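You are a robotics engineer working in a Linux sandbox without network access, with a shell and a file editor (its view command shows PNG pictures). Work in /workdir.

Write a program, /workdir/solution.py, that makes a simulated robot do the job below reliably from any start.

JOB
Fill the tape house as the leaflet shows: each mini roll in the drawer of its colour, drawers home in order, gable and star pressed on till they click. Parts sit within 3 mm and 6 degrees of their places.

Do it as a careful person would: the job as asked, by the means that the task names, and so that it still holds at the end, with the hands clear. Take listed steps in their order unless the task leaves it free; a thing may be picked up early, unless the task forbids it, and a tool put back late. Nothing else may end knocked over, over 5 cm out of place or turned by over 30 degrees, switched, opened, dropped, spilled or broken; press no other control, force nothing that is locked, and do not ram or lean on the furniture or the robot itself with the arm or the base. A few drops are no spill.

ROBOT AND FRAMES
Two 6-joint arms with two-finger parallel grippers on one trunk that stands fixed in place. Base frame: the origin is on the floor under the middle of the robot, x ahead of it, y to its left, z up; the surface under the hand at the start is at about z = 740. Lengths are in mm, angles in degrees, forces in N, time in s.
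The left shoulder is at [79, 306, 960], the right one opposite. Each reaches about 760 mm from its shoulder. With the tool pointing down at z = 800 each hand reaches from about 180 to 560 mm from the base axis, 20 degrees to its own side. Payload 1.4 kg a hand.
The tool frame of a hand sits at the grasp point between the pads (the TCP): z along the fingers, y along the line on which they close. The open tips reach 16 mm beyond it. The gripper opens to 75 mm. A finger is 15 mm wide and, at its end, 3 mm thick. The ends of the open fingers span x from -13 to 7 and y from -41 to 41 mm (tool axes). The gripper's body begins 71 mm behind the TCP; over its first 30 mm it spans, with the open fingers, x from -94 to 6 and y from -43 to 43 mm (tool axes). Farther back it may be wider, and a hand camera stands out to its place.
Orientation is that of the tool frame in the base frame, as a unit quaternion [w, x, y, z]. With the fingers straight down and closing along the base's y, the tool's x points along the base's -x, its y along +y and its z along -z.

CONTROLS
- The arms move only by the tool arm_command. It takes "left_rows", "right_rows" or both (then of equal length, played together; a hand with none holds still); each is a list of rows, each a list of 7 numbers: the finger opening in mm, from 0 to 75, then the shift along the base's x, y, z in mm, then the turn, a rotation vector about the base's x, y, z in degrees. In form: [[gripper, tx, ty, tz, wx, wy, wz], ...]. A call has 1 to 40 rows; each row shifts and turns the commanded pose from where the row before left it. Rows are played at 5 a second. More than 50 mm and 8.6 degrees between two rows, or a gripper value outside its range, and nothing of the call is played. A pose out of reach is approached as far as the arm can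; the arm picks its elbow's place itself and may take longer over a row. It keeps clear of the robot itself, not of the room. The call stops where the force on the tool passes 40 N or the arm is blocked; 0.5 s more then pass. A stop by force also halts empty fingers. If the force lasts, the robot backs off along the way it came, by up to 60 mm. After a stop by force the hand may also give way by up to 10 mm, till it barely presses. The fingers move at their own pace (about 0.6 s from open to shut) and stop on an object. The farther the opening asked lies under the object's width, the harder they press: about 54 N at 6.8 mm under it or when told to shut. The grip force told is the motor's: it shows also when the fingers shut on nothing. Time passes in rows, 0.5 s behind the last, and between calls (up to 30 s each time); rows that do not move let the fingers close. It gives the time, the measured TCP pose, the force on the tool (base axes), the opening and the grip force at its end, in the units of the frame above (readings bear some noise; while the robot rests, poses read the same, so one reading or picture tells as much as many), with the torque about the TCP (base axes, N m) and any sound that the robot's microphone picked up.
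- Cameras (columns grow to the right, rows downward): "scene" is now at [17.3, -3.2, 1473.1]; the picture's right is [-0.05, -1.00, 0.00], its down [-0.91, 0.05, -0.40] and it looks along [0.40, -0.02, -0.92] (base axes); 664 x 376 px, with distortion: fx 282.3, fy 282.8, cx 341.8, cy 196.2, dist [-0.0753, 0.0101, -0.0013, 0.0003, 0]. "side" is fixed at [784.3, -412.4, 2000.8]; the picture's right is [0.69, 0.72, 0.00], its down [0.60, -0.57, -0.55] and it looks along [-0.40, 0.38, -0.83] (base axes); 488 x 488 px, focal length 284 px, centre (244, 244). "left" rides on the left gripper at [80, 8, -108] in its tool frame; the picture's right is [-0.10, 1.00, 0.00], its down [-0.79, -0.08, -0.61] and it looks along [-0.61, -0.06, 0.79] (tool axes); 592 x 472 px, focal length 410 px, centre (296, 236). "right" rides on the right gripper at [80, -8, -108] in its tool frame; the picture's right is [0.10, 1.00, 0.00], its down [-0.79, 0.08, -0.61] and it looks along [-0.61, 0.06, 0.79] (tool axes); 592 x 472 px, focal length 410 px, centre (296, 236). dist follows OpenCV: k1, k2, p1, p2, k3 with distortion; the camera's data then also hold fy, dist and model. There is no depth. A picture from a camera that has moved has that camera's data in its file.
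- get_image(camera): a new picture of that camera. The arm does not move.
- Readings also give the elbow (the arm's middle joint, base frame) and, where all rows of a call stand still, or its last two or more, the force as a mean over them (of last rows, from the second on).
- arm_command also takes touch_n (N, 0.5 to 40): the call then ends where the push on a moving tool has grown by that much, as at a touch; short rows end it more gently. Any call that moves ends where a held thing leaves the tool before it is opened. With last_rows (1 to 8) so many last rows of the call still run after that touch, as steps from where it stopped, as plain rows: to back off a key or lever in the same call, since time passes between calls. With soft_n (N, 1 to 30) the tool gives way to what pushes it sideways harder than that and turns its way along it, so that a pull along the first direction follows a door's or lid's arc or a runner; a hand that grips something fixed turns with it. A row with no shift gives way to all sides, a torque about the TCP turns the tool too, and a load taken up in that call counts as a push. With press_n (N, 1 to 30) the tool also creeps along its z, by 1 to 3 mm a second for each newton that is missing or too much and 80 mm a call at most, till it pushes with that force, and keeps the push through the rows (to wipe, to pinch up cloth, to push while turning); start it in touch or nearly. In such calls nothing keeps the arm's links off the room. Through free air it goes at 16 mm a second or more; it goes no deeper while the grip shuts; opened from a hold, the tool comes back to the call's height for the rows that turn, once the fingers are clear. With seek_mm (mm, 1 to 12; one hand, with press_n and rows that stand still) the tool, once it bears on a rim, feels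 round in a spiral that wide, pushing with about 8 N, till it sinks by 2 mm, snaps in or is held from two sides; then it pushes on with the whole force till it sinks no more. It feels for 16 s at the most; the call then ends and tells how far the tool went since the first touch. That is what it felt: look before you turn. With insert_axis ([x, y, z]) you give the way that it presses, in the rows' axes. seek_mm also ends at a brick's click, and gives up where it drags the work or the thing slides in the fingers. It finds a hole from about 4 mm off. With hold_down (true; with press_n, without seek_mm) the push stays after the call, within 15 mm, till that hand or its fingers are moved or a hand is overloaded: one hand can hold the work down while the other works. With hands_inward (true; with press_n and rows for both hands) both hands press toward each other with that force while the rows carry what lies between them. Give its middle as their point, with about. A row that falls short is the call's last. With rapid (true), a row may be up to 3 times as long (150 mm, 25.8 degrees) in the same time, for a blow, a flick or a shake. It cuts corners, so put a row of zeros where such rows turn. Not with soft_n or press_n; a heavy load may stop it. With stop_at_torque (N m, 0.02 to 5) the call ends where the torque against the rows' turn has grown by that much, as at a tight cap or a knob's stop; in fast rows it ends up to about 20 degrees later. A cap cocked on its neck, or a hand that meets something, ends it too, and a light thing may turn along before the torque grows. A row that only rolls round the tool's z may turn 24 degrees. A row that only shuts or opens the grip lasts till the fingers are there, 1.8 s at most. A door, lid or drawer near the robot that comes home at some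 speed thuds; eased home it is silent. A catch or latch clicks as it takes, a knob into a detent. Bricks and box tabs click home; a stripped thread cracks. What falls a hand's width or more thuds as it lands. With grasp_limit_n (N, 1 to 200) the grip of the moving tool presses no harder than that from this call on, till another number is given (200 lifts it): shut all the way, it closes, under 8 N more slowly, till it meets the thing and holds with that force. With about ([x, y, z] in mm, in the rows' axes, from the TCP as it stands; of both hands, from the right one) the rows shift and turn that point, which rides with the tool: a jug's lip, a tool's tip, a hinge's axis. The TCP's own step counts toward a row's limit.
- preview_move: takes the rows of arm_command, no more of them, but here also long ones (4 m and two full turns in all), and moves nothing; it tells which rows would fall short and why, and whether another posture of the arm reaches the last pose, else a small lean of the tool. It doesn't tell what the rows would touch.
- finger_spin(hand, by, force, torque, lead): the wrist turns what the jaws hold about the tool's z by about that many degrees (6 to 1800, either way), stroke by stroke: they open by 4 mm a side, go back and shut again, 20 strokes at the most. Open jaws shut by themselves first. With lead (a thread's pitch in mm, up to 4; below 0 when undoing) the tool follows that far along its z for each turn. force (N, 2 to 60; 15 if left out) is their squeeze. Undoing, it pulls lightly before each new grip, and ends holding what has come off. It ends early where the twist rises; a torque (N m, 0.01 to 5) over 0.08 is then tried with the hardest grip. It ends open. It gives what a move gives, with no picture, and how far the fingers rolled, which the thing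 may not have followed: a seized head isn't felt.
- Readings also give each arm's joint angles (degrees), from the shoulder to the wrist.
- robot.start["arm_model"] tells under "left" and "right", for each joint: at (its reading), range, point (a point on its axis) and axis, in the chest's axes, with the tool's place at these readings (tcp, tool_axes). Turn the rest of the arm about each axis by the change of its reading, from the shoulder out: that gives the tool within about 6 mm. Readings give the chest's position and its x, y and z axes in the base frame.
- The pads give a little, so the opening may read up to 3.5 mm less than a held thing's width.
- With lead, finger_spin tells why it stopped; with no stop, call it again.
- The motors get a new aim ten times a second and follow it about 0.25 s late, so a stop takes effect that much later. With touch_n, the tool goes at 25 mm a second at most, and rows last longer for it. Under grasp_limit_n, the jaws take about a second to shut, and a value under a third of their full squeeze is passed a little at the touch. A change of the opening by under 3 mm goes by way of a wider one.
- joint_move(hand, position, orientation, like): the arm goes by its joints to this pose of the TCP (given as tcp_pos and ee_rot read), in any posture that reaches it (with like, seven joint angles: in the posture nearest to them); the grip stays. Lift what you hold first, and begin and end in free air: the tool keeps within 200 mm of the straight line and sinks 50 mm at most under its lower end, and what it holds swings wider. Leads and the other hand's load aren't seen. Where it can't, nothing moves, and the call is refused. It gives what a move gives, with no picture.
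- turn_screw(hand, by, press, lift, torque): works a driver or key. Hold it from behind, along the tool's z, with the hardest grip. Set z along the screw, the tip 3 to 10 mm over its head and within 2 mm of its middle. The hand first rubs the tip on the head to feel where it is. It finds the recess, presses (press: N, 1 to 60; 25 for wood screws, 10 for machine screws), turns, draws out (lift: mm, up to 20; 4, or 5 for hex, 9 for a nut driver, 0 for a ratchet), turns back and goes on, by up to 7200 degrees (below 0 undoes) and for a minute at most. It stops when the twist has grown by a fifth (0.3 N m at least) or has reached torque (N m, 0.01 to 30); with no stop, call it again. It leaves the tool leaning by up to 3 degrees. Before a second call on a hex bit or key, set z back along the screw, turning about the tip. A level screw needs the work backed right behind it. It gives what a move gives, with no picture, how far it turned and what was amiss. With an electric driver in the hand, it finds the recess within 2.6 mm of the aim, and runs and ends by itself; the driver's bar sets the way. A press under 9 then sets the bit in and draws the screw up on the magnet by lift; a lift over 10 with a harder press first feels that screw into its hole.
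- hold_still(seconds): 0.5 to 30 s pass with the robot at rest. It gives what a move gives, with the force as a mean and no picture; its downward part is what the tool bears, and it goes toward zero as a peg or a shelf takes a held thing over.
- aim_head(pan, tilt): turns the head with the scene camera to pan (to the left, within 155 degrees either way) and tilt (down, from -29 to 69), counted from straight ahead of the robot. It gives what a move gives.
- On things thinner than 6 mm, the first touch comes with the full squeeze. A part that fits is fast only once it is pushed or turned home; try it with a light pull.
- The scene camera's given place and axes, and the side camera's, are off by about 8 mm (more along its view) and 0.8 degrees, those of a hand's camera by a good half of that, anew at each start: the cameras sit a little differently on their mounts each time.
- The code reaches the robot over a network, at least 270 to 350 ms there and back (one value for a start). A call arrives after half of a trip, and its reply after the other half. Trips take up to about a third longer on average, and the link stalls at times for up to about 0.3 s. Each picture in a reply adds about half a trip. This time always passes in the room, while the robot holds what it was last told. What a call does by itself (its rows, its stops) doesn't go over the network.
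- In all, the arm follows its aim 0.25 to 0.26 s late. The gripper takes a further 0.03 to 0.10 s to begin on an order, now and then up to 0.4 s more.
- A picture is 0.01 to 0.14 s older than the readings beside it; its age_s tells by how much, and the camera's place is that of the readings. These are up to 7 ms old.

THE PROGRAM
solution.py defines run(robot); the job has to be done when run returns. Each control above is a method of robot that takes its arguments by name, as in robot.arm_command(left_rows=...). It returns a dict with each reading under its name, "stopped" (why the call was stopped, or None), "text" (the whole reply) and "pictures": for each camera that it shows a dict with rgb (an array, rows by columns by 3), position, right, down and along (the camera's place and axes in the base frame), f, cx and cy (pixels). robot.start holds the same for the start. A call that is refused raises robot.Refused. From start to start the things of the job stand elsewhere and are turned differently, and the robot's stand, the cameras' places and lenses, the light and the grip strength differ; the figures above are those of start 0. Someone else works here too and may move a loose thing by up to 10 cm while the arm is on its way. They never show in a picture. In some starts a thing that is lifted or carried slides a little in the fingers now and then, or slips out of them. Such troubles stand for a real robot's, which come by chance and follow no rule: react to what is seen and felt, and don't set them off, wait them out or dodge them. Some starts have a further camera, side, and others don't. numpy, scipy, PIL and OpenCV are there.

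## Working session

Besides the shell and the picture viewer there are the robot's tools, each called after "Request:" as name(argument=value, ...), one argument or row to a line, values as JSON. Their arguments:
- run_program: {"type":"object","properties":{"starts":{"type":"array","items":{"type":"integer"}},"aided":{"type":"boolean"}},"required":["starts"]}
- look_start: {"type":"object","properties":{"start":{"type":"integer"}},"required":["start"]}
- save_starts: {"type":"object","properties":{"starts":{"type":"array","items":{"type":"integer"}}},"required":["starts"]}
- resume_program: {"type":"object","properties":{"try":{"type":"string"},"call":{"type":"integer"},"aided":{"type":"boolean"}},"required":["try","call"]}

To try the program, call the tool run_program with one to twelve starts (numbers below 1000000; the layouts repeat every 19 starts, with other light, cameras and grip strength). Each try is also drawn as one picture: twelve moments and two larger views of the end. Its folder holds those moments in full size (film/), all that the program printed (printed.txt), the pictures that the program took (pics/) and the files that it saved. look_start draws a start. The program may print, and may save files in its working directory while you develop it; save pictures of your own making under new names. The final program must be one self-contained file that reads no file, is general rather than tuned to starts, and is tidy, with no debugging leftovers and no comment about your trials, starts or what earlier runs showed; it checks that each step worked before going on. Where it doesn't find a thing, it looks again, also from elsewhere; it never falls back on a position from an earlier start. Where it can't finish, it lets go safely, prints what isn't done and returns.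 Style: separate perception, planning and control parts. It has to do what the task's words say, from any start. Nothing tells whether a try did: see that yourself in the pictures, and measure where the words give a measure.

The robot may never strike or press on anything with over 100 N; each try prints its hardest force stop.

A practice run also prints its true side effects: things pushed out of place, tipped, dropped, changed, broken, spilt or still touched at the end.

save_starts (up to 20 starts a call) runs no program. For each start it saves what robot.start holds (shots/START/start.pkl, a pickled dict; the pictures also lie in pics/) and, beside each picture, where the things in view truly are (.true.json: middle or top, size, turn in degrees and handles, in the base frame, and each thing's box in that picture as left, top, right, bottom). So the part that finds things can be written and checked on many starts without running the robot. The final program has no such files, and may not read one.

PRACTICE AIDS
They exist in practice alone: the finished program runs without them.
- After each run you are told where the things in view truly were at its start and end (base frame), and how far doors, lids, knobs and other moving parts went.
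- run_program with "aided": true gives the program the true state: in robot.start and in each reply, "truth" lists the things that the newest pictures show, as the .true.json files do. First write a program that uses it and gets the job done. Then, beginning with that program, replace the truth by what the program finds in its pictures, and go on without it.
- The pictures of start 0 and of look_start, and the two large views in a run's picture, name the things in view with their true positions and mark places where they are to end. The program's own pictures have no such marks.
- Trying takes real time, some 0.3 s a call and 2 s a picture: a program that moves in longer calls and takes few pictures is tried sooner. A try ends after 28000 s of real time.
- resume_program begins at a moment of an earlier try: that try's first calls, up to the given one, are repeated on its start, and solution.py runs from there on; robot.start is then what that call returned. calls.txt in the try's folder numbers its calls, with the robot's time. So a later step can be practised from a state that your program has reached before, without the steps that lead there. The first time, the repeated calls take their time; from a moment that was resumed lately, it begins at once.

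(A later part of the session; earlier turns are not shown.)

Request:
run_program(
  starts=[109,111,130,131,132,133,134,135,136,137,138,139],
  aided=true,
)

```text
start 109: the program ran to its end; ended at 1407 s after 783 calls; force stops 0; side effects: none; picture: runs/030_start109/film.png
truly, at the start (base frame, mm): plywood house middle [538.0, -48.0, 787.0], turned -90.0 degrees; little drawer middle [420.0, -110.0, 753.0], turned 36.0 degrees; mini roll middle [551.0, 116.0, 747.0], turned 116.0 degrees; little drawer middle [499.0, 252.0, 753.0], turned -78.0 degrees; mini roll middle [245.0, -240.0, 747.0], turned 53.0 degrees; little drawer middle [551.0, -453.0, 753.0], turned 159.0 degrees; mini roll middle [656.0, -17.0, 747.0], turned -56.0 degrees; little drawer middle [413.0, 86.0, 753.0], turned 75.0 degrees; mini roll middle [423.0, -19.0, 747.0], turned 145.0 degrees; little drawer middle [462.0, -216.0, 753.0], turned -84.0 degrees; mini roll middle [714.0, -331.0, 747.0], turned -100.0 degrees; little drawer middle [599.0, 468.0, 753.0], turned -110.0 degrees; mini roll middle [443.0, 183.0, 747.0], turned 4.0 degrees; little drawer middle [296.0, 175.0, 753.0], turned -14.0 degrees; mini roll middle [382.0, -489.0, 747.0], turned 134.0 degrees; little drawer middle [570.0, -233.0, 753.0], turned 2.0 degrees
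truly, at the end (base frame, mm): plywood house middle [504.0, 20.0, 787.0], turned -92.0 degrees; little drawer middle [481.0, 100.0, 808.0], turned -92.0 degrees; little drawer middle [479.0, 47.0, 808.0], turned -92.0 degrees; little drawer middle [477.0, -6.0, 808.0], turned -92.0 degrees; little drawer middle [476.0, -59.0, 808.0], turned -92.0 degrees; little drawer middle [481.0, 100.0, 777.0], turned -92.0 degrees; little drawer middle [480.0, 47.0, 777.0], turned -92.0 degrees; little drawer middle [478.0, -6.0, 777.0], turned -92.0 degrees; little drawer middle [477.0, -59.0, 777.0], turned -92.0 degrees; gable middle [489.0, 21.0, 865.0], turned -92.0 degrees; star middle [489.0, 21.0, 928.0], turned -92.0 degrees; star block middle [541.0, -351.0, 749.0], turned -119.0 degrees
The tape house is filled, and gable and star have clicked.
calls 783 t 1407.3 cpu 130

start 111: the program ran to its end; ended at 1406 s after 811 calls; force stops 0; side effects: none; picture: runs/030_start111/film.png
truly, at the start (base frame, mm): plywood house middle [533.0, 36.0, 787.0], turned -90.0 degrees; little drawer middle [421.0, -328.0, 753.0], turned -132.0 degrees; mini roll middle [286.0, 476.0, 747.0], turned -157.0 degrees; little drawer middle [299.0, 142.0, 753.0], turned -161.0 degrees; mini roll middle [433.0, -143.0, 747.0], turned -153.0 degrees; little drawer middle [394.0, -468.0, 753.0], turned -107.0 degrees; mini roll middle [434.0, 137.0, 747.0], turned -175.0 degrees; little drawer middle [661.0, 5.0, 753.0], turned 138.0 degrees; mini roll middle [407.0, 71.0, 747.0], turned -125.0 degrees; little drawer middle [546.0, -438.0, 753.0], turned -167.0 degrees; mini roll middle [680.0, 150.0, 747.0], turned 25.0 degrees; little drawer middle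 [364.0, 368.0, 753.0], turned -92.0 degrees; mini roll middle [725.0, 265.0, 747.0], turned 125.0 degrees; little drawer middle [475.0, 440.0, 753.0], turned 60.0 degrees; mini roll middle [659.0, -183.0, 747.0], turned 6.0 degrees; little drawer middle [666.0, -263.0, 753.0], turned 158.0 degrees
truly, at the end (base frame, mm): plywood house middle [524.0, 25.0, 787.0], turned -89.0 degrees; little drawer middle [497.0, 104.0, 808.0], turned -89.0 degrees; mini roll middle [504.0, 103.0, 807.0], turned 122.0 degrees; little drawer middle [498.0, 51.0, 808.0], turned -89.0 degrees; mini roll middle [505.0, 53.0, 807.0], turned -69.0 degrees; little drawer middle [499.0, -1.0, 808.0], turned -89.0 degrees; little drawer middle [500.0, -55.0, 808.0], turned -89.0 degrees; little drawer middle [498.0, 104.0, 777.0], turned -89.0 degrees; little drawer middle [499.0, 51.0, 777.0], turned -89.0 degrees; little drawer middle [500.0, -2.0, 777.0], turned -89.0 degrees; little drawer middle [501.0, -55.0, 777.0], turned -89.0 degrees; gable middle [509.0, 25.0, 865.0], turned -89.0 degrees; star middle [509.0, 25.0, 928.0], turned -88.0 degrees; gable rest middle [621.0, 415.0, 748.0], turned -88.0 degrees
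The tape house is filled, and gable and star have clicked.
calls 811 t 1405.7 cpu 126

start 130: the program ran to its end; ended at 470 s after 258 calls; force stops 0; side effects: none; picture: runs/030_start130/film.png
truly, at the start (base frame, mm): plywood house middle [533.0, 36.0, 787.0], turned -90.0 degrees; little drawer middle [421.0, -328.0, 753.0], turned -132.0 degrees; mini roll middle [286.0, 476.0, 747.0], turned -157.0 degrees; little drawer middle [299.0, 142.0, 753.0], turned -161.0 degrees; mini roll middle [433.0, -143.0, 747.0], turned -153.0 degrees; little drawer middle [394.0, -468.0, 753.0], turned -107.0 degrees; mini roll middle [434.0, 137.0, 747.0], turned -175.0 degrees; little drawer middle [661.0, 5.0, 753.0], turned 138.0 degrees; mini roll middle [407.0, 71.0, 747.0], turned -125.0 degrees; little drawer middle [546.0, -438.0, 753.0], turned -167.0 degrees; mini roll middle [680.0, 150.0, 747.0], turned 25.0 degrees; little drawer middle [364.0, 368.0, 753.0], turned -92.0 degrees; mini roll middle [725.0, 265.0, 747.0], turned 125.0 degrees; little drawer middle [475.0, 440.0, 753.0], turned 60.0 degrees; mini roll middle [659.0, -183.0, 747.0], turned 6.0 degrees; little drawer middle [666.0, -263.0, 753.0], turned 158.0 degrees
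truly, at the end (base frame, mm): plywood house middle [507.0, 21.0, 787.0], turned -90.0 degrees; little drawer middle [398.0, 103.0, 770.0], turned -94.0 degrees; mini roll middle [396.0, 99.0, 760.0], turned 86.0 degrees; little drawer middle [464.0, 272.0, 753.0], turned -90.0 degrees; mini roll middle [422.0, -175.0, 747.0], turned -153.0 degrees; little drawer middle [394.0, -468.0, 753.0], turned -107.0 degrees; mini roll middle [396.0, 224.0, 747.0], turned -175.0 degrees; little drawer middle [572.0, -222.0, 753.0], turned 179.0 degrees; mini roll middle [323.0, 223.0, 747.0], turned -128.0 degrees; little drawer middle [546.0, -438.0, 753.0], turned -167.0 degrees; mini roll middle [680.0, 150.0, 747.0], turned 25.0 degrees; little drawer middle [364.0, 368.0, 753.0], turned -92.0 degrees; mini roll middle [725.0, 265.0, 747.0], turned 125.0 degrees; little drawer middle [475.0, 440.0, 753.0], turned 60.0 degrees; mini roll middle [659.0, -183.0, 747.0], turned 6.0 degrees; little drawer middle [666.0, -263.0, 753.0], turned 158.0 degrees
Could not finish the red roll and drawer, as the red drawer cannot be found.
Not done: the red roll and drawer; the white roll and drawer; the green roll and drawer; the yellow roll and drawer; the blue roll and drawer; the orange roll and drawer; the purple roll and drawer; the pink roll and drawer; the gable; putting the gable's rest back; the star; putting the star's block back; the last check; taking the hands away.
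calls 258 t 470.1 cpu 60

start 131: the program ran to its end; ended at 1508 s after 841 calls; force stops 0; side effects: none; picture: runs/030_start131/film.png
truly, at the start (base frame, mm): plywood house middle [542.0, 83.0, 787.0], turned -95.0 degrees; little drawer middle [515.0, -355.0, 753.0], turned 24.0 degrees; mini roll middle [499.0, 313.0, 747.0], turned -69.0 degrees; little drawer middle [378.0, 78.0, 753.0], turned 157.0 degrees; mini roll middle [308.0, -169.0, 747.0], turned -157.0 degrees; little drawer middle [566.0, -98.0, 753.0], turned 155.0 degrees; mini roll middle [268.0, 124.0, 747.0], turned -177.0 degrees; little drawer middle [377.0, 314.0, 753.0], turned -54.0 degrees; mini roll middle [563.0, 276.0, 747.0], turned 105.0 degrees; little drawer middle [567.0, -456.0, 753.0], turned 111.0 degrees; mini roll middle [425.0, -86.0, 747.0], turned 113.0 degrees; little drawer middle [665.0, 95.0, 753.0], turned -179.0 degrees; mini roll middle [460.0, 398.0, 747.0], turned 92.0 degrees; little drawer middle [801.0, 296.0, 753.0], turned -29.0 degrees; mini roll middle [713.0, -281.0, 747.0], turned 56.0 degrees; little drawer middle [623.0, -206.0, 753.0], turned 67.0 degrees
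truly, at the end (base frame, mm): plywood house middle [516.0, 25.0, 787.0], turned -92.0 degrees; little drawer middle [494.0, 105.0, 808.0], turned -92.0 degrees; little drawer middle [493.0, 52.0, 808.0], turned -92.0 degrees; little drawer middle [491.0, 0.0, 808.0], turned -92.0 degrees; little drawer middle [489.0, -54.0, 808.0], turned -92.0 degrees; little drawer middle [494.0, 105.0, 777.0], turned -92.0 degrees; little drawer middle [493.0, 53.0, 777.0], turned -92.0 degrees; little drawer middle [491.0, -1.0, 777.0], turned -92.0 degrees; little drawer middle [489.0, -54.0, 777.0], turned -92.0 degrees; gable middle [501.0, 26.0, 865.0], turned -92.0 degrees; star middle [501.0, 26.0, 928.0], turned -92.0 degrees; star block middle [597.0, -304.0, 749.0], turned -118.0 degrees
The tape house is filled, and gable and star have clicked.
calls 841 t 1508.3 cpu 147

start 132: the program ran to its end; ended at 1247 s after 724 calls; force stops 0; side effects: none; picture: runs/030_start132/film.png
truly, at the start (base frame, mm): plywood house middle [546.0, -79.0, 787.0], turned -68.0 degrees; little drawer middle [401.0, 46.0, 753.0], turned 149.0 degrees; mini roll middle [573.0, 430.0, 747.0], turned 134.0 degrees; little drawer middle [372.0, 138.0, 753.0], turned 3.0 degrees; mini roll middle [405.0, -410.0, 747.0], turned 107.0 degrees; little drawer middle [650.0, -511.0, 753.0], turned 8.0 degrees; mini roll middle [325.0, -12.0, 747.0], turned -33.0 degrees; little drawer middle [561.0, 326.0, 753.0], turned 175.0 degrees; mini roll middle [611.0, 90.0, 747.0], turned 36.0 degrees; little drawer middle [326.0, -363.0, 753.0], turned -56.0 degrees; mini roll middle [506.0, -418.0, 747.0], turned 30.0 degrees; little drawer middle [490.0, 110.0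, 753.0], turned 72.0 degrees; mini roll middle [499.0, 441.0, 747.0], turned -126.0 degrees; little drawer middle [284.0, 253.0, 753.0], turned 172.0 degrees; mini roll middle [430.0, -242.0, 747.0], turned -122.0 degrees; little drawer middle [671.0, -378.0, 753.0], turned 149.0 degrees
truly, at the end (base frame, mm): plywood house middle [505.0, 21.0, 787.0], turned -92.0 degrees; little drawer middle [482.0, 101.0, 808.0], turned -92.0 degrees; little drawer middle [480.0, 48.0, 808.0], turned -92.0 degrees; little drawer middle [479.0, -4.0, 808.0], turned -92.0 degrees; little drawer middle [477.0, -58.0, 808.0], turned -92.0 degrees; little drawer middle [482.0, 101.0, 777.0], turned -92.0 degrees; little drawer middle [481.0, 48.0, 777.0], turned -92.0 degrees; little drawer middle [479.0, -5.0, 777.0], turned -92.0 degrees; little drawer middle [478.0, -58.0, 777.0], turned -92.0 degrees; gable middle [490.0, 22.0, 865.0], turned -92.0 degrees; star middle [490.0, 22.0, 928.0], turned -92.0 degrees
The tape house is filled, and gable and star have clicked.
calls 724 t 1246.9 cpu 119

start 133: the program ran to its end; ended at 1393 s after 760 calls; force stops 0; side effects: none; picture: runs/030_start133/film.png
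truly, at the start (base frame, mm): plywood house middle [416.0, -197.0, 787.0], turned -172.0 degrees; little drawer middle [561.0, -436.0, 753.0], turned 163.0 degrees; mini roll middle [573.0, 64.0, 747.0], turned -144.0 degrees; little drawer middle [443.0, -83.0, 753.0], turned 161.0 degrees; mini roll middle [592.0, -512.0, 747.0], turned -65.0 degrees; little drawer middle [550.0, -354.0, 753.0], turned -2.0 degrees; mini roll middle [357.0, -62.0, 747.0], turned -58.0 degrees; little drawer middle [479.0, 152.0, 753.0], turned -55.0 degrees; mini roll middle [359.0, 8.0, 747.0], turned -136.0 degrees; little drawer middle [377.0, -381.0, 753.0], turned 93.0 degrees; mini roll middle [668.0, -73.0, 747.0], turned -15.0 degrees; little drawer middle [405.0, 308.0, 753.0], turned 84.0 degrees; mini roll middle [553.0, 388.0, 747.0], turned -67.0 degrees; little drawer middle [677.0, 403.0, 753.0], turned 53.0 degrees; mini roll middle [317.0, -548.0, 747.0], turned -20.0 degrees; little drawer middle [461.0, -329.0, 753.0], turned -165.0 degrees
truly, at the end (base frame, mm): plywood house middle [493.0, 17.0, 787.0], turned -88.0 degrees; little drawer middle [464.0, 95.0, 808.0], turned -88.0 degrees; mini roll middle [470.0, 96.0, 807.0], turned -161.0 degrees; little drawer middle [467.0, 42.0, 808.0], turned -88.0 degrees; little drawer middle [468.0, -11.0, 808.0], turned -88.0 degrees; little drawer middle [470.0, -63.0, 808.0], turned -88.0 degrees; little drawer middle [465.0, 95.0, 777.0], turned -88.0 degrees; little drawer middle [467.0, 42.0, 777.0], turned -88.0 degrees; little drawer middle [469.0, -11.0, 777.0], turned -88.0 degrees; little drawer middle [470.0, -64.0, 777.0], turned -90.0 degrees; gable middle [478.0, 16.0, 865.0], turned -88.0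 degrees; star middle [478.0, 16.0, 928.0], turned -88.0 degrees
The tape house is filled, and gable and star have clicked.
calls 760 t 1393.3 cpu 130

start 134: the program ran to its end; ended at 1397 s after 773 calls; force stops 0; side effects: none; picture: runs/030_start134/film.png
truly, at the start (base frame, mm): plywood house middle [538.0, -48.0, 787.0], turned -90.0 degrees; little drawer middle [443.0, -83.0, 753.0], turned -95.0 degrees; mini roll middle [496.0, 242.0, 747.0], turned 84.0 degrees; little drawer middle [450.0, 379.0, 753.0], turned 141.0 degrees; mini roll middle [409.0, -529.0, 747.0], turned 137.0 degrees; little drawer middle [754.0, -482.0, 753.0], turned -178.0 degrees; mini roll middle [351.0, -79.0, 747.0], turned 45.0 degrees; little drawer middle [533.0, 118.0, 753.0], turned -108.0 degrees; mini roll middle [578.0, 466.0, 747.0], turned -171.0 degrees; little drawer middle [291.0, -187.0, 753.0], turned 123.0 degrees; mini roll middle [586.0, -430.0, 747.0], turned 91.0 degrees; little drawer middle [668.0, -29.0, 753.0], turned -31.0 degrees; mini roll middle [368.0, 240.0, 747.0], turned -116.0 degrees; little drawer middle [376.0, 99.0, 753.0], turned 76.0 degrees; mini roll middle [667.0, -179.0, 747.0], turned 63.0 degrees; little drawer middle [376.0, -290.0, 753.0], turned -30.0 degrees
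truly, at the end (base frame, mm): plywood house middle [499.0, 10.0, 787.0], turned -92.0 degrees; little drawer middle [478.0, 90.0, 808.0], turned -92.0 degrees; mini roll middle [483.0, 89.0, 807.0], turned 44.0 degrees; little drawer middle [476.0, 38.0, 808.0], turned -92.0 degrees; mini roll middle [481.0, 37.0, 807.0], turned 176.0 degrees; little drawer middle [473.0, -15.0, 808.0], turned -92.0 degrees; little drawer middle [471.0, -69.0, 808.0], turned -93.0 degrees; mini roll middle [477.0, -69.0, 807.0], turned 146.0 degrees; little drawer middle [478.0, 90.0, 777.0], turned -92.0 degrees; mini roll middle [484.0, 89.0, 775.0], turned 170.0 degrees; little drawer middle [476.0, 37.0, 777.0], turned -92.0 degrees; little drawer middle [474.0, -16.0, 777.0], turned -92.0 degrees; little drawer middle [471.0, -69.0, 777.0], turned -92.0 degrees; gable middle [484.0, 10.0, 865.0], turned -93.0 degrees; star middle [484.0, 10.0, 928.0], turned -92.0 degrees; star block middle [564.0, -324.0, 749.0], turned -113.0 degrees
The tape house is filled, and gable and star have clicked.
calls 773 t 1397.1 cpu 117

start 135: the program ran to its end; ended at 1437 s after 796 calls; force stops 0; side effects: none; picture: runs/030_start135/film.png
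truly, at the start (base frame, mm): plywood house middle [493.0, -89.0, 787.0], turned -90.0 degrees; little drawer middle [753.0, -357.0, 753.0], turned 167.0 degrees; mini roll middle [352.0, 157.0, 747.0], turned 130.0 degrees; little drawer middle [513.0, 98.0, 753.0], turned 73.0 degrees; mini roll middle [556.0, -425.0, 747.0], turned 24.0 degrees; little drawer middle [539.0, -305.0, 753.0], turned -44.0 degrees; mini roll middle [458.0, 399.0, 747.0], turned -55.0 degrees; little drawer middle [752.0, 283.0, 753.0], turned -164.0 degrees; mini roll middle [463.0, 288.0, 747.0], turned -58.0 degrees; little drawer middle [334.0, -389.0, 753.0], turned -37.0 degrees; mini roll middle [591.0, -82.0, 747.0], turned -48.0 degrees; little drawer middle [349.0, 19.0, 753.0], turned 64.0 degrees; mini roll middle [393.0, 92.0, 747.0], turned 29.0 degrees; little drawer middle [545.0, 323.0, 753.0], turned -34.0 degrees; mini roll middle [306.0, -158.0, 747.0], turned 19.0 degrees; little drawer middle [603.0, -558.0, 753.0], turned -18.0 degrees
truly, at the end (base frame, mm): plywood house middle [496.0, 8.0, 787.0], turned -92.0 degrees; little drawer middle [473.0, 88.0, 808.0], turned -92.0 degrees; mini roll middle [480.0, 89.0, 807.0], turned 64.0 degrees; little drawer middle [472.0, 34.0, 808.0], turned -92.0 degrees; mini roll middle [478.0, 36.0, 807.0], turned 81.0 degrees; little drawer middle [470.0, -18.0, 808.0], turned -92.0 degrees; mini roll middle [475.0, -19.0, 807.0], turned -88.0 degrees; little drawer middle [468.0, -71.0, 808.0], turned -92.0 degrees; mini roll middle [474.0, -71.0, 807.0], turned -19.0 degrees; little drawer middle [474.0, 88.0, 777.0], turned -92.0 degrees; mini roll middle [479.0, 87.0, 775.0], turned -125.0 degrees; little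 drawer middle [472.0, 36.0, 777.0], turned -92.0 degrees; mini roll middle [479.0, 34.0, 775.0], turned -34.0 degrees; little drawer middle [470.0, -19.0, 777.0], turned -92.0 degrees; little drawer middle [469.0, -71.0, 777.0], turned -92.0 degrees; mini roll middle [473.0, -72.0, 775.0], turned -28.0 degrees
The tape house is filled, and gable and star have clicked.
calls 796 t 1437.1 cpu 123

start 136: the program ran to its end; ended at 787 s after 417 calls; force stops 0; side effects: none; picture: runs/030_start136/film.png
truly, at the start (base frame, mm): plywood house middle [440.0, 14.0, 787.0], turned 0.0 degrees; little drawer middle [598.0, -319.0, 753.0], turned 40.0 degrees; mini roll middle [475.0, 264.0, 747.0], turned 91.0 degrees; little drawer middle [526.0, 401.0, 753.0], turned 1.0 degrees; mini roll middle [447.0, -563.0, 747.0], turned -155.0 degrees; little drawer middle [385.0, -387.0, 753.0], turned -95.0 degrees; mini roll middle [647.0, 120.0, 747.0], turned -176.0 degrees; little drawer middle [307.0, 119.0, 753.0], turned 31.0 degrees; mini roll middle [415.0, 128.0, 747.0], turned -56.0 degrees; little drawer middle [574.0, -487.0, 753.0], turned 49.0 degrees; mini roll middle [623.0, -84.0, 747.0], turned -158.0 degrees; little drawer middle [753.0, 184.0, 753.0], turned -86.0 degrees; mini roll middle [534.0, 228.0, 747.0], turned 27.0 degrees; little drawer middle [270.0, 358.0, 753.0], turned -51.0 degrees; mini roll middle [694.0, -363.0, 747.0], turned -4.0 degrees; little drawer middle [329.0, -239.0, 753.0], turned -83.0 degrees
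truly, at the end (base frame, mm): plywood house middle [497.0, 23.0, 787.0], turned -91.0 degrees; little drawer middle [472.0, 102.0, 808.0], turned -90.0 degrees; mini roll middle [478.0, 101.0, 807.0], turned 113.0 degrees; little drawer middle [472.0, 49.0, 808.0], turned -90.0 degrees; little drawer middle [472.0, -3.0, 808.0], turned -91.0 degrees; little drawer middle [471.0, -57.0, 808.0], turned -91.0 degrees; little drawer middle [473.0, 103.0, 777.0], turned -91.0 degrees; little drawer middle [812.0, 204.0, 753.0], turned -89.0 degrees; mini roll middle [534.0, 228.0, 747.0], turned 27.0 degrees; little drawer middle [270.0, 358.0, 753.0], turned -51.0 degrees; mini roll middle [694.0, -363.0, 747.0], turned -4.0 degrees; little drawer middle [329.0, -239.0, 753.0], turned -83.0 degrees; mini roll middle [474.0, -178.0, 747.0], turned 115.0 degrees; gable middle [626.0, 291.0, 786.0], turned -87.0 degrees; star middle [589.0, -201.0, 782.0], turned -62.0 degrees
Could not finish the orange roll and drawer, as there is no way to get at the orange drawer.
Not done: the orange roll and drawer; the purple roll and drawer; the pink roll and drawer; the gable; putting the gable's rest back; the star; putting the star's block back; the last check; taking the hands away.
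calls 417 t 786.7 cpu 107

start 137: the program ran to its end; ended at 1401 s after 767 calls; force stops 0; side effects: none; picture: runs/030_start137/film.png
truly, at the start (base frame, mm): plywood house middle [579.0, -65.0, 787.0], turned 90.0 degrees; little drawer middle [385.0, -474.0, 753.0], turned 106.0 degrees; mini roll middle [390.0, 217.0, 747.0], turned -168.0 degrees; little drawer middle [437.0, 437.0, 753.0], turned -78.0 degrees; mini roll middle [436.0, -344.0, 747.0], turned 136.0 degrees; little drawer middle [673.0, -372.0, 753.0], turned 120.0 degrees; mini roll middle [506.0, 338.0, 747.0], turned 94.0 degrees; little drawer middle [522.0, 262.0, 753.0], turned -128.0 degrees; mini roll middle [431.0, 115.0, 747.0], turned -160.0 degrees; little drawer middle [490.0, -482.0, 753.0], turned -111.0 degrees; mini roll middle [532.0, -248.0, 747.0], turned 176.0 degrees; little drawer middle [426.0, -15.0, 753.0], turned -118.0 degrees; mini roll middle [341.0, 280.0, 747.0], turned -14.0 degrees; little drawer middle [513.0, 125.0, 753.0], turned 177.0 degrees; mini roll middle [707.0, -492.0, 747.0], turned -5.0 degrees; little drawer middle [427.0, -251.0, 753.0], turned 112.0 degrees
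truly, at the end (base frame, mm): plywood house middle [491.0, 25.0, 787.0], turned -90.0 degrees; little drawer middle [467.0, 104.0, 808.0], turned -90.0 degrees; little drawer middle [467.0, 51.0, 808.0], turned -90.0 degrees; little drawer middle [467.0, -2.0, 808.0], turned -90.0 degrees; little drawer middle [467.0, -55.0, 808.0], turned -90.0 degrees; little drawer middle [467.0, 105.0, 777.0], turned -90.0 degrees; little drawer middle [467.0, 51.0, 777.0], turned -90.0 degrees; little drawer middle [467.0, -2.0, 777.0], turned -90.0 degrees; little drawer middle [467.0, -55.0, 777.0], turned -90.0 degrees; gable middle [476.0, 25.0, 865.0], turned -90.0 degrees; star middle [476.0, 25.0, 928.0], turned -90.0 degrees
The tape house is filled, and gable and star have clicked.
calls 767 t 1400.7 cpu 134

start 138: the program ran to its end; ended at 1383 s after 762 calls; force stops 0; side effects: none; picture: runs/030_start138/film.png
truly, at the start (base frame, mm): plywood house middle [551.0, -44.0, 787.0], turned -84.0 degrees; little drawer middle [674.0, -507.0, 753.0], turned 115.0 degrees; mini roll middle [309.0, 247.0, 747.0], turned 150.0 degrees; little drawer middle [443.0, 11.0, 753.0], turned -28.0 degrees; mini roll middle [464.0, -282.0, 747.0], turned -57.0 degrees; little drawer middle [586.0, -479.0, 753.0], turned 83.0 degrees; mini roll middle [585.0, 124.0, 747.0], turned -120.0 degrees; little drawer middle [520.0, 281.0, 753.0], turned 20.0 degrees; mini roll middle [335.0, 172.0, 747.0], turned -49.0 degrees; little drawer middle [431.0, -512.0, 753.0], turned -86.0 degrees; mini roll middle [554.0, -398.0, 747.0], turned -133.0 degrees; little drawer middle [303.0, 64.0, 753.0], turned -123.0 degrees; mini roll middle [395.0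, 358.0, 747.0], turned -127.0 degrees; little drawer middle [490.0, 170.0, 753.0], turned -150.0 degrees; mini roll middle [625.0, -401.0, 747.0], turned -160.0 degrees; little drawer middle [480.0, -399.0, 753.0], turned 92.0 degrees
truly, at the end (base frame, mm): plywood house middle [488.0, 15.0, 787.0], turned -90.0 degrees; little drawer middle [463.0, 94.0, 808.0], turned -90.0 degrees; little drawer middle [463.0, 42.0, 808.0], turned -90.0 degrees; little drawer middle [463.0, -11.0, 808.0], turned -90.0 degrees; little drawer middle [463.0, -65.0, 808.0], turned -90.0 degrees; little drawer middle [463.0, 95.0, 777.0], turned -90.0 degrees; little drawer middle [463.0, 41.0, 777.0], turned -90.0 degrees; little drawer middle [463.0, -12.0, 777.0], turned -90.0 degrees; little drawer middle [463.0, -65.0, 777.0], turned -90.0 degrees; gable middle [473.0, 15.0, 865.0], turned -90.0 degrees; star middle [473.0, 15.0, 928.0], turned -90.0 degrees
The tape house is filled, and gable and star have clicked.
calls 762 t 1382.9 cpu 118

start 139: the program ran to its end; ended at 1508 s after 854 calls; force stops 0; side effects: none; picture: runs/030_start139/film.png
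truly, at the start (base frame, mm): plywood house middle [456.0, 120.0, 787.0], turned 27.0 degrees; little drawer middle [591.0, -156.0, 753.0], turned -101.0 degrees; mini roll middle [459.0, 560.0, 747.0], turned 23.0 degrees; little drawer middle [703.0, 85.0, 753.0], turned -7.0 degrees; mini roll middle [409.0, -37.0, 747.0], turned 99.0 degrees; little drawer middle [507.0, -57.0, 753.0], turned -106.0 degrees; mini roll middle [581.0, 613.0, 747.0], turned -87.0 degrees; little drawer middle [434.0, 425.0, 753.0], turned -102.0 degrees; mini roll middle [624.0, 112.0, 747.0], turned 6.0 degrees; little drawer middle [691.0, -267.0, 753.0], turned 142.0 degrees; mini roll middle [345.0, -107.0, 747.0], turned -68.0 degrees; little drawer middle [593.0, 281.0, 753.0], turned 89.0 degrees; mini roll middle [466.0, 349.0, 747.0], turned 36.0 degrees; little drawer middle [323.0, 270.0, 753.0], turned -165.0 degrees; mini roll middle [402.0, -230.0, 747.0], turned -27.0 degrees; little drawer middle [320.0, -274.0, 753.0], turned 34.0 degrees
truly, at the end (base frame, mm): plywood house middle [451.0, 44.0, 787.0], turned -86.0 degrees; little drawer middle [420.0, 121.0, 808.0], turned -86.0 degrees; little drawer middle [425.0, 68.0, 808.0], turned -86.0 degrees; mini roll middle [432.0, 67.0, 807.0], turned 121.0 degrees; little drawer middle [428.0, 15.0, 808.0], turned -86.0 degrees; little drawer middle [433.0, -38.0, 808.0], turned -86.0 degrees; mini roll middle [440.0, -39.0, 807.0], turned 43.0 degrees; little drawer middle [421.0, 121.0, 777.0], turned -86.0 degrees; mini roll middle [427.0, 120.0, 775.0], turned -44.0 degrees; little drawer middle [425.0, 69.0, 777.0], turned -86.0 degrees; little drawer middle [429.0, 15.0, 777.0], turned -86.0 degrees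; mini roll middle [433.0, 16.0, 775.0], turned 16.0 degrees; little drawer middle [433.0, -38.0, 777.0], turned -86.0 degrees; mini roll middle [439.0, -37.0, 775.0], turned 137.0 degrees; gable middle [436.0, 43.0, 865.0], turned -86.0 degrees; star middle [436.0, 43.0, 928.0], turned -87.0 degrees
The tape house is filled, and gable and star have clicked.
calls 854 t 1507.7 cpu 132
```

```bash
cd /workdir/dev; grep -n '!!' ../runs/030_start*/notes.txt | cut -c9-200; python3 r9.py 030 | cut -c1-200
```

```text
030_start109/notes.txt:441:[422 768] !! the house does not show where it should
030_start109/notes.txt:721:[687 1251] !! the gable does not come over its place
030_start111/notes.txt:36:[39 70] !! the house has moved
030_start130/notes.txt:152:[158 258] !! the red drawer has moved in the fingers
030_start130/notes.txt:157:[166 269] !! the red drawer does not show where it should
030_start130/notes.txt:160:[197 341] !! the red drawer cannot be found
030_start130/notes.txt:162:[227 404] !! the red drawer cannot be found
030_start130/notes.txt:164:[256 462] !! the red drawer cannot be found
030_start131/notes.txt:18:[34 65] !! the house does not show where it should
030_start133/notes.txt:696:[671 1246] !! the left arm stopped: stopped in row 7 (left hand): the held thing left the tool; the commanded pose is now the measured one
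030_start133/notes.txt:699:[674 1248] !! the gable's rest does not show where it should
030_start135/notes.txt:544:[538 967] !! the orange drawer slips in the fingers
030_start136/notes.txt:20:[29 60] !! the orange drawer has moved
030_start136/notes.txt:23:[29 60] !! there is no way to get at the orange drawer
030_start136/notes.txt:26:[29 60] !! there is no way to get at the orange drawer
030_start136/notes.txt:29:[29 60] !! there is no way to get at the orange drawer
030_start136/notes.txt:32:[29 60] !! there is no way to get at the orange drawer
030_start136/notes.txt:446:[416 766] !! there is no way to get at the orange drawer
030_start136/notes.txt:449:[416 766] !! there is no way to get at the orange drawer
030_start136/notes.txt:452:[416 766] !! there is no way to get at the orange drawer
030_start136/notes.txt:455:[416 766] !! there is no way to get at the orange drawer
030_start136/notes.txt:458:[416 766] !! there is no way to get at the orange drawer
030_start139/notes.txt:145:[161 279] !! the red roll does not show where it should
030_start139/notes.txt:372:[367 623] !! the yellow roll does not show where it should
030_start139/notes.txt:539:[508 889] !! the blue drawer catches on the house
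109 D -2 -3 -3 -2 -2 -2 -2 -1 R 1.9,0.3 1.8,-0.6 -0.6,0.2 1.6,0.2 0.2,-0.1 -0.4,-0.4 -1.8,1.1 1.0,0.2
111 D -2 -2 -2 -2 -1 -1 -1 -1 R 1.3,-1.4 1.0,1.3 0.1,1.0 -0.0,-1.0 -0.2,-0.0 -1.3,-0.3 0.0,1.3 .
130 D . . . . . . . . R . . . . . . . .
131 D -1 -1 -1 -1 -1 -1 -1 -1 R -0.2,-0.8 0.3,1.6 0.4,-1.4 -0.0,0.2 -0.2,-1.3 0.0,-0.8 -0.7,1.6 .
132 D -2 -3 -2 -2 -2 -2 -2 -1 R 0.4,-0.9 -0.4,-0.2 0.2,-0.4 -0.0,1.2 -0.4,-0.8 1.0,2.2 -0.0,0.2 .
133 D -3 -2 -3 -2 -1 -2 -2 -2 R -0.6,0.9 0.4,-0.5 0.7,0.5 0.0,-2.0 -0.7,0.4 -2.2,1.3* -1.0,-0.1 .
134 D -0 -1 -2 -2 -0 -1 -1 -2 R -0.8,-0.7 -1.0,-0.5 -1.6,0.2 -0.1,-0.6 -0.3,-1.4 -1.2,0.0 1.0,0.3 .
135 D -2 -1 -2 -1 -1 -2 -1 -1 R 0.5,1.3 0.5,1.5 -0.9,-0.0 -0.8,0.5 -0.3,-0.8 0.8,-1.0 1.7,0.3 .
136 D -2 -2 -1 -1 -2 . . . R -0.4,-0.4 1.0,0.7 -0.9,-1.0 1.0,-1.0 -1.0,0.1 . . .
137 D -1 -1 -1 -1 -1 -1 -1 -1 R -1.5,0.1 1.7,0.0 -1.1,0.0 -1.0,0.0 -0.5,1.0 -0.5,-1.3 0.6,0.0 .
138 D -2 -2 -2 -2 -2 -2 -2 -2 R -0.6,0.8 -1.0,0.2 -0.6,-1.0 0.2,-1.0 -0.0,-0.8 -0.5,-1.0 -0.3,-1.7 .
139 D -2 -1 -1 -0 -1 -1 -1 -0 R 1.4,0.3 1.1,-2.0 0.2,0.9 1.5,-2.2* 0.3,-1.1 -1.0,-0.2 -1.9,0.9 .
```

```bash
cd /workdir/dev; grep -v "see \|str err" ../runs/030_start130/notes.txt | cut -c1-200 | tail -70
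```

```text
[20 31] bring_near green roll
[20 31] bring_near yellow roll
[20 31] bring_near purple drawer
[20 31] bring_near blue drawer
[20 31] bring_near pink drawer
[20 31] bring_near purple roll
[20 31] bring_near blue roll
[20 31] bring_near orange roll
[20 31] bring_near yellow drawer
[20 31] carry_out yellow drawer Move(right c118 w48 tilt47 tw0@-0 -> [ 550. -225.] yaw-90 [])
[20 31] pick right yellow drawer Grasp(w48 tilt47)
[28 46]    nudge [-0.4 -0.9 -3.4] -> [-2.5 -1.9 -3.1] J [1, 2, 3, 4, 5, 6]
[29 46] clasp right yellow drawer Grasp(w48 tilt47)
[32 51] set_down right
[35 59] release right
[38 62] stow red
[38 62] carry_out green roll Move(left c17 w35 tilt0 tw0@0 -> [375. 225.] yaw0 [])
[38 62] pick left green roll Grasp(w35 tilt0)
[44 79]    nudge [-0.2 -0.9 -2.3] -> [-0.9  0.  -1.4] J [1, 2, 3, 4, 5, 6]
[45 79] clasp left green roll Grasp(w35 tilt0)
[48 83] set_down left
[51 88] release left
[54 91] slide house Move(left c3 w56 tilt15 tw0@1 -> [440.  20.] yaw0 [])
[57 100] clasp left house Grasp(w56 tilt15)
[59 104] release left
[62 106] carry_out yellow roll Move(left c30 w35 tilt0 tw0@0 -> [300. 225.] yaw0 [])
[62 106] pick left yellow roll Grasp(w35 tilt0)
[67 115]    nudge [ 1.  -2.5  1.2] -> [-0.5  0.7 -1.7] J [1, 2, 3, 4, 5, 6]
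[68 115] clasp left yellow roll Grasp(w35 tilt0)
[71 119] set_down left
[74 125] release left
[77 128] carry_out white roll Move(right c6 w35 tilt0 tw0@0 -> [ 400. -175.] yaw0 [])
[77 128] pick right white roll Grasp(w35 tilt0)
[84 142] clasp right white roll Grasp(w35 tilt0)
[87 146] set_down right
[90 151] release right
[93 153] carry_out white drawer Move(left c44 w48 tilt0 tw0@0 -> [450. 275.] yaw0 [])
[93 153] pick left white drawer Grasp(w48 tilt0)
[98 164] clasp left white drawer Grasp(w48 tilt0)
[101 168] set_down left
[104 175] release left
[107 178] carry_out red drawer Move(right c33 w48 tilt15 tw0@0 -> [353.  21.] yaw0 [])
[107 178] pick right red drawer Grasp(w48 tilt15)
[113 189]    nudge [ 1.9  0.8 -0.4] -> [ 0.   0.4 -1.1] J [1, 2, 3, 4, 5, 6]
[114 189] clasp right red drawer Grasp(w48 tilt15)
[117 193] set_down right
[120 200] release right
[123 203] pick left red roll Grasp(w35 tilt0)
[128 214] clasp left red roll Grasp(w35 tilt0)
[131 218] drop_in left red drawer
[138 230]    nudge [ 0.7 -1.9  1.1] -> [-1.5  0.9 -1.3] J [1, 2, 3, 4, 5, 6]
[139 230] release left
[142 233]    off_aim [-1.4 -0.9]
[142 233] centre left red roll
[147 241]    nudge [-6.2 -4.5  1.1] -> [-1.9  0.2 -2.7] J [1, 2, 3, 4, 5, 6]
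[149 242]    off_aim [-1.6 -0.3]
[149 242] pick left red drawer Grasp(w48 tilt33)
[153 251] clasp left red drawer Grasp(w48 tilt33)
[156 255] approach
[158 258] !! the red drawer has moved in the fingers
[159 260] set_down left
[162 266] release left
[166 269] !! the red drawer does not show where it should
[166 269] find red drawer
[197 341] !! the red drawer cannot be found
[197 341] find red drawer
[227 404] !! the red drawer cannot be found
[227 404] find red drawer
[256 462] !! the red drawer cannot be found
[256 462] GIVE UP 
```

```bash
cd /workdir/dev; sed -n 140,158p ../runs/030_start130/notes.txt | cut -c1-200; python3 - <<'E'
from replay import *
E=entries('../runs/030_start130')
for n in range(152,168):
    r=E[n][2];T=r.get('truth')
    print(n,E[n][0][:5],r.get('heard',''),r.get('left_tcp_pos',''),r.get('left_gripper_width',''),r.get('left_grip_force',''),[(t['name'][:8],t['centre'],t['yaw'],t['tilt']) for t in (T or []) if t['name'] in('little drawer','mini roll') and abs(t['centre'][0]-380)<70 and abs(t['centre'][1]-60)<70] if T else '')
E
SC=0.8 python3 sh1.py ../runs/030_start130 155 157 160 164
```

```text
[148 242]    str err [-0.3  0.5 -0.9  0.1 -0.3 -0.2] w0.3 
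[149 242]    see red drawer 0.59/0.99 m0 red roll 0.66/0.74 m0 [-1.6 -0.3  0.1 -0.   0.1  0. ]
[149 242]    off_aim [-1.6 -0.3]
[149 242] pick left red drawer Grasp(w48 tilt33)
[151 248]    see red drawer 0.51/0.93 m0
[152 251]    str err [ 0.5 -0.8 -0.6 -0.1 -0.1 -0.1] w67.9 
[153 251]    see red drawer 0.48/1.00 m0
[153 251] clasp left red drawer Grasp(w48 tilt33)
[155 255]    str err [ 0.5  0.8 -1.5  0.2  0.1  0. ] w47.4 
[156 255]    see red drawer 0.46/0.85 m0 [ 0.  -0.1  1.  -0.   0.9 -0. ]
[156 255] approach
[158 258]    see house 0.58/0.73 m0 red drawer 0.75/1.00 m0 [-0.  -0.  -0.  -0.1  0.   0.1]
[158 258] !! the red drawer has moved in the fingers
[159 260] set_down left
[162 266]    str err [28.9 -5.8 32.3 -0.8 -7.5  1.6] w47.3 
[162 266] release left
[164 269]    str err [-0.1 -1.5 -2.4 -0.5  0.1  0.3] w67.8 
[166 269] !! the red drawer does not show where it should
[166 269]    see red drawer None m7
152 arm_c  [344.9, 4.6, 767.3] 67.9 0.1 [('little d', [368.0, 22.0, 753.0], -90.0, 0), ('mini rol', [374.0, 21.0, 751.0], 123.0, 0)]
153 get_i     [('little d', [368.0, 22.0, 753.0], -90.0, 0), ('mini rol', [374.0, 21.0, 751.0], 123.0, 0)]
154 arm_c  [344.8, 5.4, 766.2] 47.4 21.2 [('little d', [369.0, 22.0, 753.0], -90.0, 0), ('mini rol', [375.0, 21.0, 752.0], 123.0, 0)]
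155 arm_c  [345.8, 6.4, 777.2] 47.4 20.4 [('little d', [368.0, 23.0, 763.0], -90.0, 0), ('mini rol', [374.0, 21.0, 761.0], 123.0, 0)]
156 get_i     [('little d', [369.0, 23.0, 763.0], -90.0, 0), ('mini rol', [374.0, 21.0, 761.0], 123.0, 0)]
157 arm_c  [388.9, 97.6, 812.3] 48.3 0.1 [('little d', [408.0, 107.0, 772.0], -97.0, 42), ('mini rol', [414.0, 104.0, 764.0], 106.0, 43)]
158 get_i     [('little d', [407.0, 107.0, 770.0], -97.0, 45), ('mini rol', [412.0, 105.0, 762.0], 106.0, 45)]
159 arm_c  [388.3, 98.2, 812.0] 47.3 21.6 [('little d', [407.0, 108.0, 770.0], -97.0, 45), ('mini rol', [412.0, 105.0, 762.0], 106.0, 45)]
160 arm_c  [368.6, 82.9, 811.6] 47.3 21.6 [('little d', [380.0, 98.0, 772.0], -89.0, 59), ('mini rol', [384.0, 96.0, 763.0], 108.0, 59)]
161 get_i     [('little d', [380.0, 98.0, 772.0], -89.0, 59), ('mini rol', [384.0, 96.0, 763.0], 108.0, 59)]
162 arm_c  [396.3, 80.5, 802.8] 47.3 21.6 [('little d', [400.0, 97.0, 771.0], -88.0, 95), ('mini rol', [398.0, 93.0, 761.0], 88.0, 95)]
163 arm_c  [368.9, 83.5, 766.2] 67.8 0.1 [('little d', [398.0, 97.0, 770.0], -88.0, 90), ('mini rol', [396.0, 93.0, 760.0], 92.0, 90)]
164 arm_c  [369.3, 81.6, 796.6] 67.8 0.0 [('little d', [398.0, 97.0, 770.0], -88.0, 90), ('mini rol', [396.0, 93.0, 760.0], 92.0, 90)]
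165 get_i     [('little d', [398.0, 97.0, 770.0], -88.0, 90), ('mini rol', [396.0, 93.0, 760.0], 92.0, 90)]
166 get_i     [('little d', [398.0, 97.0, 770.0], -88.0, 90), ('mini rol', [396.0, 93.0, 760.0], 92.0, 90)]
167 arm_c  [265.2, 339.9, 1009.5] 67.8 0.2 [('little d', [398.0, 103.0, 770.0], -94.0, 90), ('mini rol', [396.0, 99.0, 760.0], 86.0, 90)]
Could not finish finding the kit, as setup.<locals>.observe() takes from 3 to 4 positional arguments but 5 were given.
DIVERGED at 7 arm_command get_imageTraceback (most recent call last):
  File "/workdir/dev/sh1.py", line 15, in <module>
    lib.tile(ims,min(len(ims),int(os.environ.get('COLS',2))))
    ~~~~~~~~^^^^^^^^^^^^^^^^^^^^^^^^^^^^^^^^^^^^^^^^^^^^^^^^^
  File "/workdir/dev/lib.py", line 27, in tile
    H=max(i.shape[0] for i in ims);W=max(i.shape[1] for i in ims)
ValueError: max() iterable argument is empty
```

```bash
cd /workdir/dev; cat > s11.py <<'E'
from replay import *
import glob
for run in sorted(glob.glob('../runs/02[3678]_start*')+glob.glob('../runs/03*_start*')):
    try: E=entries(run)
    except Exception as e: continue
    out=[]
    for n,(name,a,r) in enumerate([e[:3] for e in E]):
        if name!='arm_command' or not isinstance(r,dict): continue
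        for side in('left','right'):
            rows=a.get(side+'_rows')
            if rows and rows[-1][0]==0 and rows[0][0]==0 and r[side+'_gripper_width']>5 and r[side+'_grip_force']<10:
                out.append((n,side[0],len(rows),r[side+'_gripper_width'],r[side+'_grip_force'],(r.get('stopped') or '')[:60],r.get('heard','')))
    print(run[8:],len(E),out)
E
python3 s11.py | cut -c1-330
```

```text
023_start58 586 [(462, 'l', 3, 47.7, 0.5, '', '')]
023_start59 867 [(668, 'l', 5, 18.4, 0.2, '', '')]
023_start60 796 [(413, 'r', 3, 19.8, 0.0, '', '')]
023_start62 706 []
023_start63 830 [(339, 'l', 3, 20.5, 0.1, '', '')]
023_start65 225 []
023_start66 919 [(430, 'l', 7, 10.9, 0.0, '', ''), (644, 'r', 3, 44.5, 0.1, '', '')]
023_start70 838 [(259, 'r', 7, 14.0, 0.0, '', ''), (451, 'r', 4, 18.2, 0.1, '', ''), (555, 'l', 7, 6.1, 0.1, '', '')]
023_start71 852 []
023_start72 886 []
023_start73 966 []
023_start74 921 [(616, 'l', 7, 10.1, 0.1, '', '')]
026_start76 770 []
026_start77 788 [(582, 'r', 3, 20.8, 0.1, '', '')]
026_start80 751 []
026_start81 816 [(454, 'r', 7, 13.6, 0.1, '', '')]
026_start83 611 []
026_start84 570 []
026_start86 111 []
026_start87 733 []
026_start88 758 [(145, 'l', 4, 24.4, 0.0, '', ''), (381, 'l', 3, 48.6, 0.4, '', '')]
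026_start92 782 [(414, 'l', 8, 9.8, 0.1, '', '')]
026_start93 791 []
026_start94 704 []
027_start101 823 [(545, 'l', 4, 38.2, 0.1, '', '')]
027_start102 766 [(142, 'l', 4, 28.6, 0.1, '', '')]
027_start103 747 []
027_start104 814 [(289, 'r', 3, 47.6, 0.0, '', '')]
027_start105 765 []
027_start107 833 [(165, 'l', 4, 14.8, 0.1, '', ''), (396, 'l', 3, 33.6, 0.0, '', ''), (632, 'r', 4, 18.0, 0.1, '', '')]
027_start108 897 [(298, 'r', 4, 44.5, 0.1, '', ''), (679, 'r', 3, 44.2, 0.2, '', '')]
027_start109 227 []
027_start110 838 [(298, 'l', 4, 37.8, 0.1, '', ''), (518, 'l', 4, 32.6, 0.1, '', '')]
027_start111 255 []
027_start97 863 [(477, 'l', 4, 43.9, 0.0, '', '')]
027_start98 741 [(392, 'r', 3, 19.7, 0.0, '', '')]
028_start103 844 []
028_start109 605 []
028_start110 923 [(614, 'l', 4, 28.0, 0.1, '', ''), (777, 'l', 5, 28.6, 0.0, '', '')]
028_start111 121 []
028_start112 902 [(537, 'r', 9, 9.9, 0.1, '', ''), (571, 'l', 4, 35.8, 0.1, '', '')]
028_start113 775 [(184, 'r', 3, 42.8, 0.0, '', ''), (315, 'l', 4, 22.3, 0.0, '', ''), (537, 'r', 3, 39.3, 0.1, '', '')]
028_start114 837 [(354, 'l', 4, 26.0, 0.2, '', ''), (385, 'l', 4, 40.9, 0.0, '', '')]
028_start115 746 []
028_start122 817 [(382, 'l', 8, 8.8, 0.0, '', '')]
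028_start128 755 [(43, 'r', 10, 17.5, 0.1, 'stopped in row 8 (right hand): the held thing left the tool;', ''), (621, 'r', 4, 22.5, 0.1, '', '')]
028_start129 859 []
028_start130 282 [(160, 'l', 4, 39.7, 0.1, '', ''), (191, 'l', 4, 33.0, 0.1, '', '')]
030_start109 784 [(325, 'l', 3, 26.5, 0.0, '', '')]
030_start111 812 [(144, 'r', 3, 48.0, 0.1, '', ''), (565, 'r', 3, 21.8, 0.1, '', '')]
030_start130 259 [(143, 'l', 8, 7.6, 0.1, '', ''), (157, 'l', 7, 48.3, 0.1, '', '')]
030_start131 842 [(700, 'l', 4, 27.9, 0.0, '', '')]
030_start132 725 [(438, 'l', 4, 28.5, 0.1, '', '')]
030_start133 761 []
030_start134 774 [(601, 'l', 4, 28.8, 0.0, '', '')]
030_start135 797 [(451, 'r', 3, 18.4, 0.0, '', ''), (534, 'r', 4, 48.4, 0.1, '', ''), (539, 'r', 4, 28.0, 0.1, '', '')]
030_start136 418 []
030_start137 768 [(235, 'l', 4, 39.7, 0.1, '', ''), (475, 'l', 4, 36.3, 0.2, '', '')]
030_start138 763 [(294, 'l', 4, 22.2, 0.0, '', ''), (381, 'l', 4, 35.6, 0.1, '', '')]
030_start139 855 [(368, 'l', 3, 15.3, 0.0, '', '')]
```

```bash
cd /workdir/dev; cat sh1.py; cat replay.py | head -70
```

```text
# show pictures at calls with model overlay: sh1.py run n1 n2 ... [-n] (-n: use current solution.py)
from replay import *
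import lib
run=sys.argv[1];ns=[int(a) for a in sys.argv[2:] if a.isdigit()];ims=[];sc=float(os.environ.get('SC',1.3));crop=eval(os.environ.get('CROP','None'))
def setup(G):
    ob=G['World'].observe
    def observe(s,arm,pic,wanted=()):
        v=ob(s,arm,pic,wanted)
        if G['R'].n in ns:
            ims.append(lib.draw(pic,[(t.shape,v.guess(t)) for t in s.things],sc,crop,screens=v.hands()))
            print(G['R'].n,[(G['NOUNS'][t.shape],t.colour,round(t.sighting.support,2) if t.sighting else None,t.missed) for t in s.things if v.coverage(t)>3])
        return v
    G['World'].observe=observe
G=replay(run,max(ns)+1,src='/workdir/solution.py' if '-n' in sys.argv else None,setup=setup,quiet=True)
lib.tile(ims,min(len(ims),int(os.environ.get('COLS',2))))
# replay(run, hook): runs the run's own solution.py (or given source) against its log
import pickle,sys,time,glob,os,zlib
os.environ['OPENBLAS_NUM_THREADS']='1'
import numpy as np,cv2
class End(BaseException): pass
def entries(run):
    f=open(run+'/log.pkl','rb');E=[]
    while True:
        try: E.append(pickle.load(f))
        except Exception: return E
def pic_files(run): return sorted(glob.glob(run+'/pics/*.png'))
class Replay:
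    class Refused(Exception): pass
    def __init__(s,run,stop=None,quiet=False,strict=True):
        s.run=run;s.E=entries(run);s.start=s.E[0][2];s.n=0;s.t=0;s.stop=stop or len(s.E)-1;s.quiet=quiet;s.strict=strict;s.last=s.start
        s.files={};F=pic_files(run);k=len(F)-sum(len(e[2]['pictures']) for e in s.E[1:])
        for i,e in enumerate(s.E):
            for c in (e[2]['pictures'] if i else ()): s.files[i,c]=F[k];k+=1
    def note(s,*a):
        if not s.quiet: print('[%d %.0f]'%(s.n,s.t),*a)
    def reply(s,n):
        r=dict(s.E[n][2]);r['pictures']={c:dict(p,rgb=cv2.imread(s.files[n,c])[...,::-1]) for c,p in r['pictures'].items()};return r
    def __getattr__(s,name):
        if name.startswith('_'): raise AttributeError(name)
        def call(**kw):
            if s.n>=s.stop: raise End()
            s.n+=1
            if s.E[s.n][0]!=name: print('DIVERGED at',s.n,name,s.E[s.n][0]);raise End()
            r=s.reply(s.n);s.t=r.get('t',s.t);s.last=r;return r
        return call
def replay(run,stop=None,src=None,setup=None,quiet=False):
    G={'__name__':'sol'};src=src or run+'/solution.py';exec(compile(open(src).read(),src,'exec'),G)
    init=G['World'].__init__
    def wi(self,*a,**k): init(self,*a,**k);G['W']=self
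    G['World'].__init__=wi
    R=Replay(run,stop,quiet);G['R']=R
    if setup: setup(G)
    cwd=os.getcwd();os.makedirs('/tmp/rp',exist_ok=True);R.files={k:os.path.abspath(v) for k,v in R.files.items()};os.chdir('/tmp/rp')
    try: G['run'](R)
    except End: pass
    os.chdir(cwd);return G
```

```bash
cd /workdir/dev; sed -i 's/def observe(s,arm,pic,wanted=()):/def observe(s,arm,pic,*a,**k):/; s/v=ob(s,arm,pic,wanted)/v=ob(s,arm,pic,*a,**k)/' sh1.py; cat > s11.py <<'E'
from replay import *
import glob
for run in sorted(glob.glob('../runs/02[3678]_start*')+glob.glob('../runs/03*_start*')):
    try: E=entries(run)
    except Exception as e: continue
    out=[];last={};tilts=[]
    for n,(name,a,r) in enumerate([e[:3] for e in E]):
        if name!='arm_command' or not isinstance(r,dict): continue
        for side in('left','right'):
            rows=a.get(side+'_rows');w,f=r[side+'_gripper_width'],r[side+'_grip_force']
            if side in last and last[side][1]>12 and last[side][0]>2 and (not rows or max(x[0] for x in rows)==0) and (f<0.6*last[side][1] or abs(w-last[side][0])>1.2):
                out.append((n,side[0],len(rows or []),last[side],w,f,(r.get('stopped') or '')[20:60]))
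            last[side]=(w,f)
        for t in r.get('truth') or []:
            if t['tilt']>22 and t['name'] in('little drawer','mini roll','gable','star') and (not tilts or n>tilts[-1][0]+15): tilts.append((n,t['name'][-6:],t['tilt']))
    if out or tilts: print(run[8:],len(E),out,'T',tilts)
E
python3 s11.py | cut -c1-400
```

```text
023_start58 586 [(462, 'l', 3, (47.7, 25.4), 47.7, 0.5, '')] T []
023_start73 966 [] T [(229, 'drawer', 27), (280, 'i roll', 39), (296, 'i roll', 39), (317, 'i roll', 39)]
026_start88 758 [(381, 'l', 3, (47.7, 23.9), 48.6, 0.4, '')] T []
027_start102 766 [] T [(82, 'drawer', 31)]
027_start103 747 [] T [(746, 'gable', 107)]
027_start110 838 [(835, 'l', 18, (15.6, 51.9), 0.0, 39.5, 'ft hand): the held thing left the tool; ')] T []
028_start128 755 [(43, 'r', 10, (33.6, 22.9), 17.5, 0.1, 'ght hand): the held thing left the tool;')] T []
028_start129 859 [(324, 'r', 14, (33.6, 25.3), 3.5, 0.0, 'ght hand): the held thing left the tool;')] T []
030_start130 259 [(157, 'l', 7, (47.4, 20.4), 48.3, 0.1, '')] T [(157, 'drawer', 42), (173, 'drawer', 90), (190, 'drawer', 90), (207, 'drawer', 90), (224, 'drawer', 90), (241, 'drawer', 90), (257, 'drawer', 90)]
030_start135 797 [(534, 'r', 4, (47.6, 21.7), 48.4, 0.1, '')] T []
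030_start139 855 [] T [(364, 'i roll', 35)]
```

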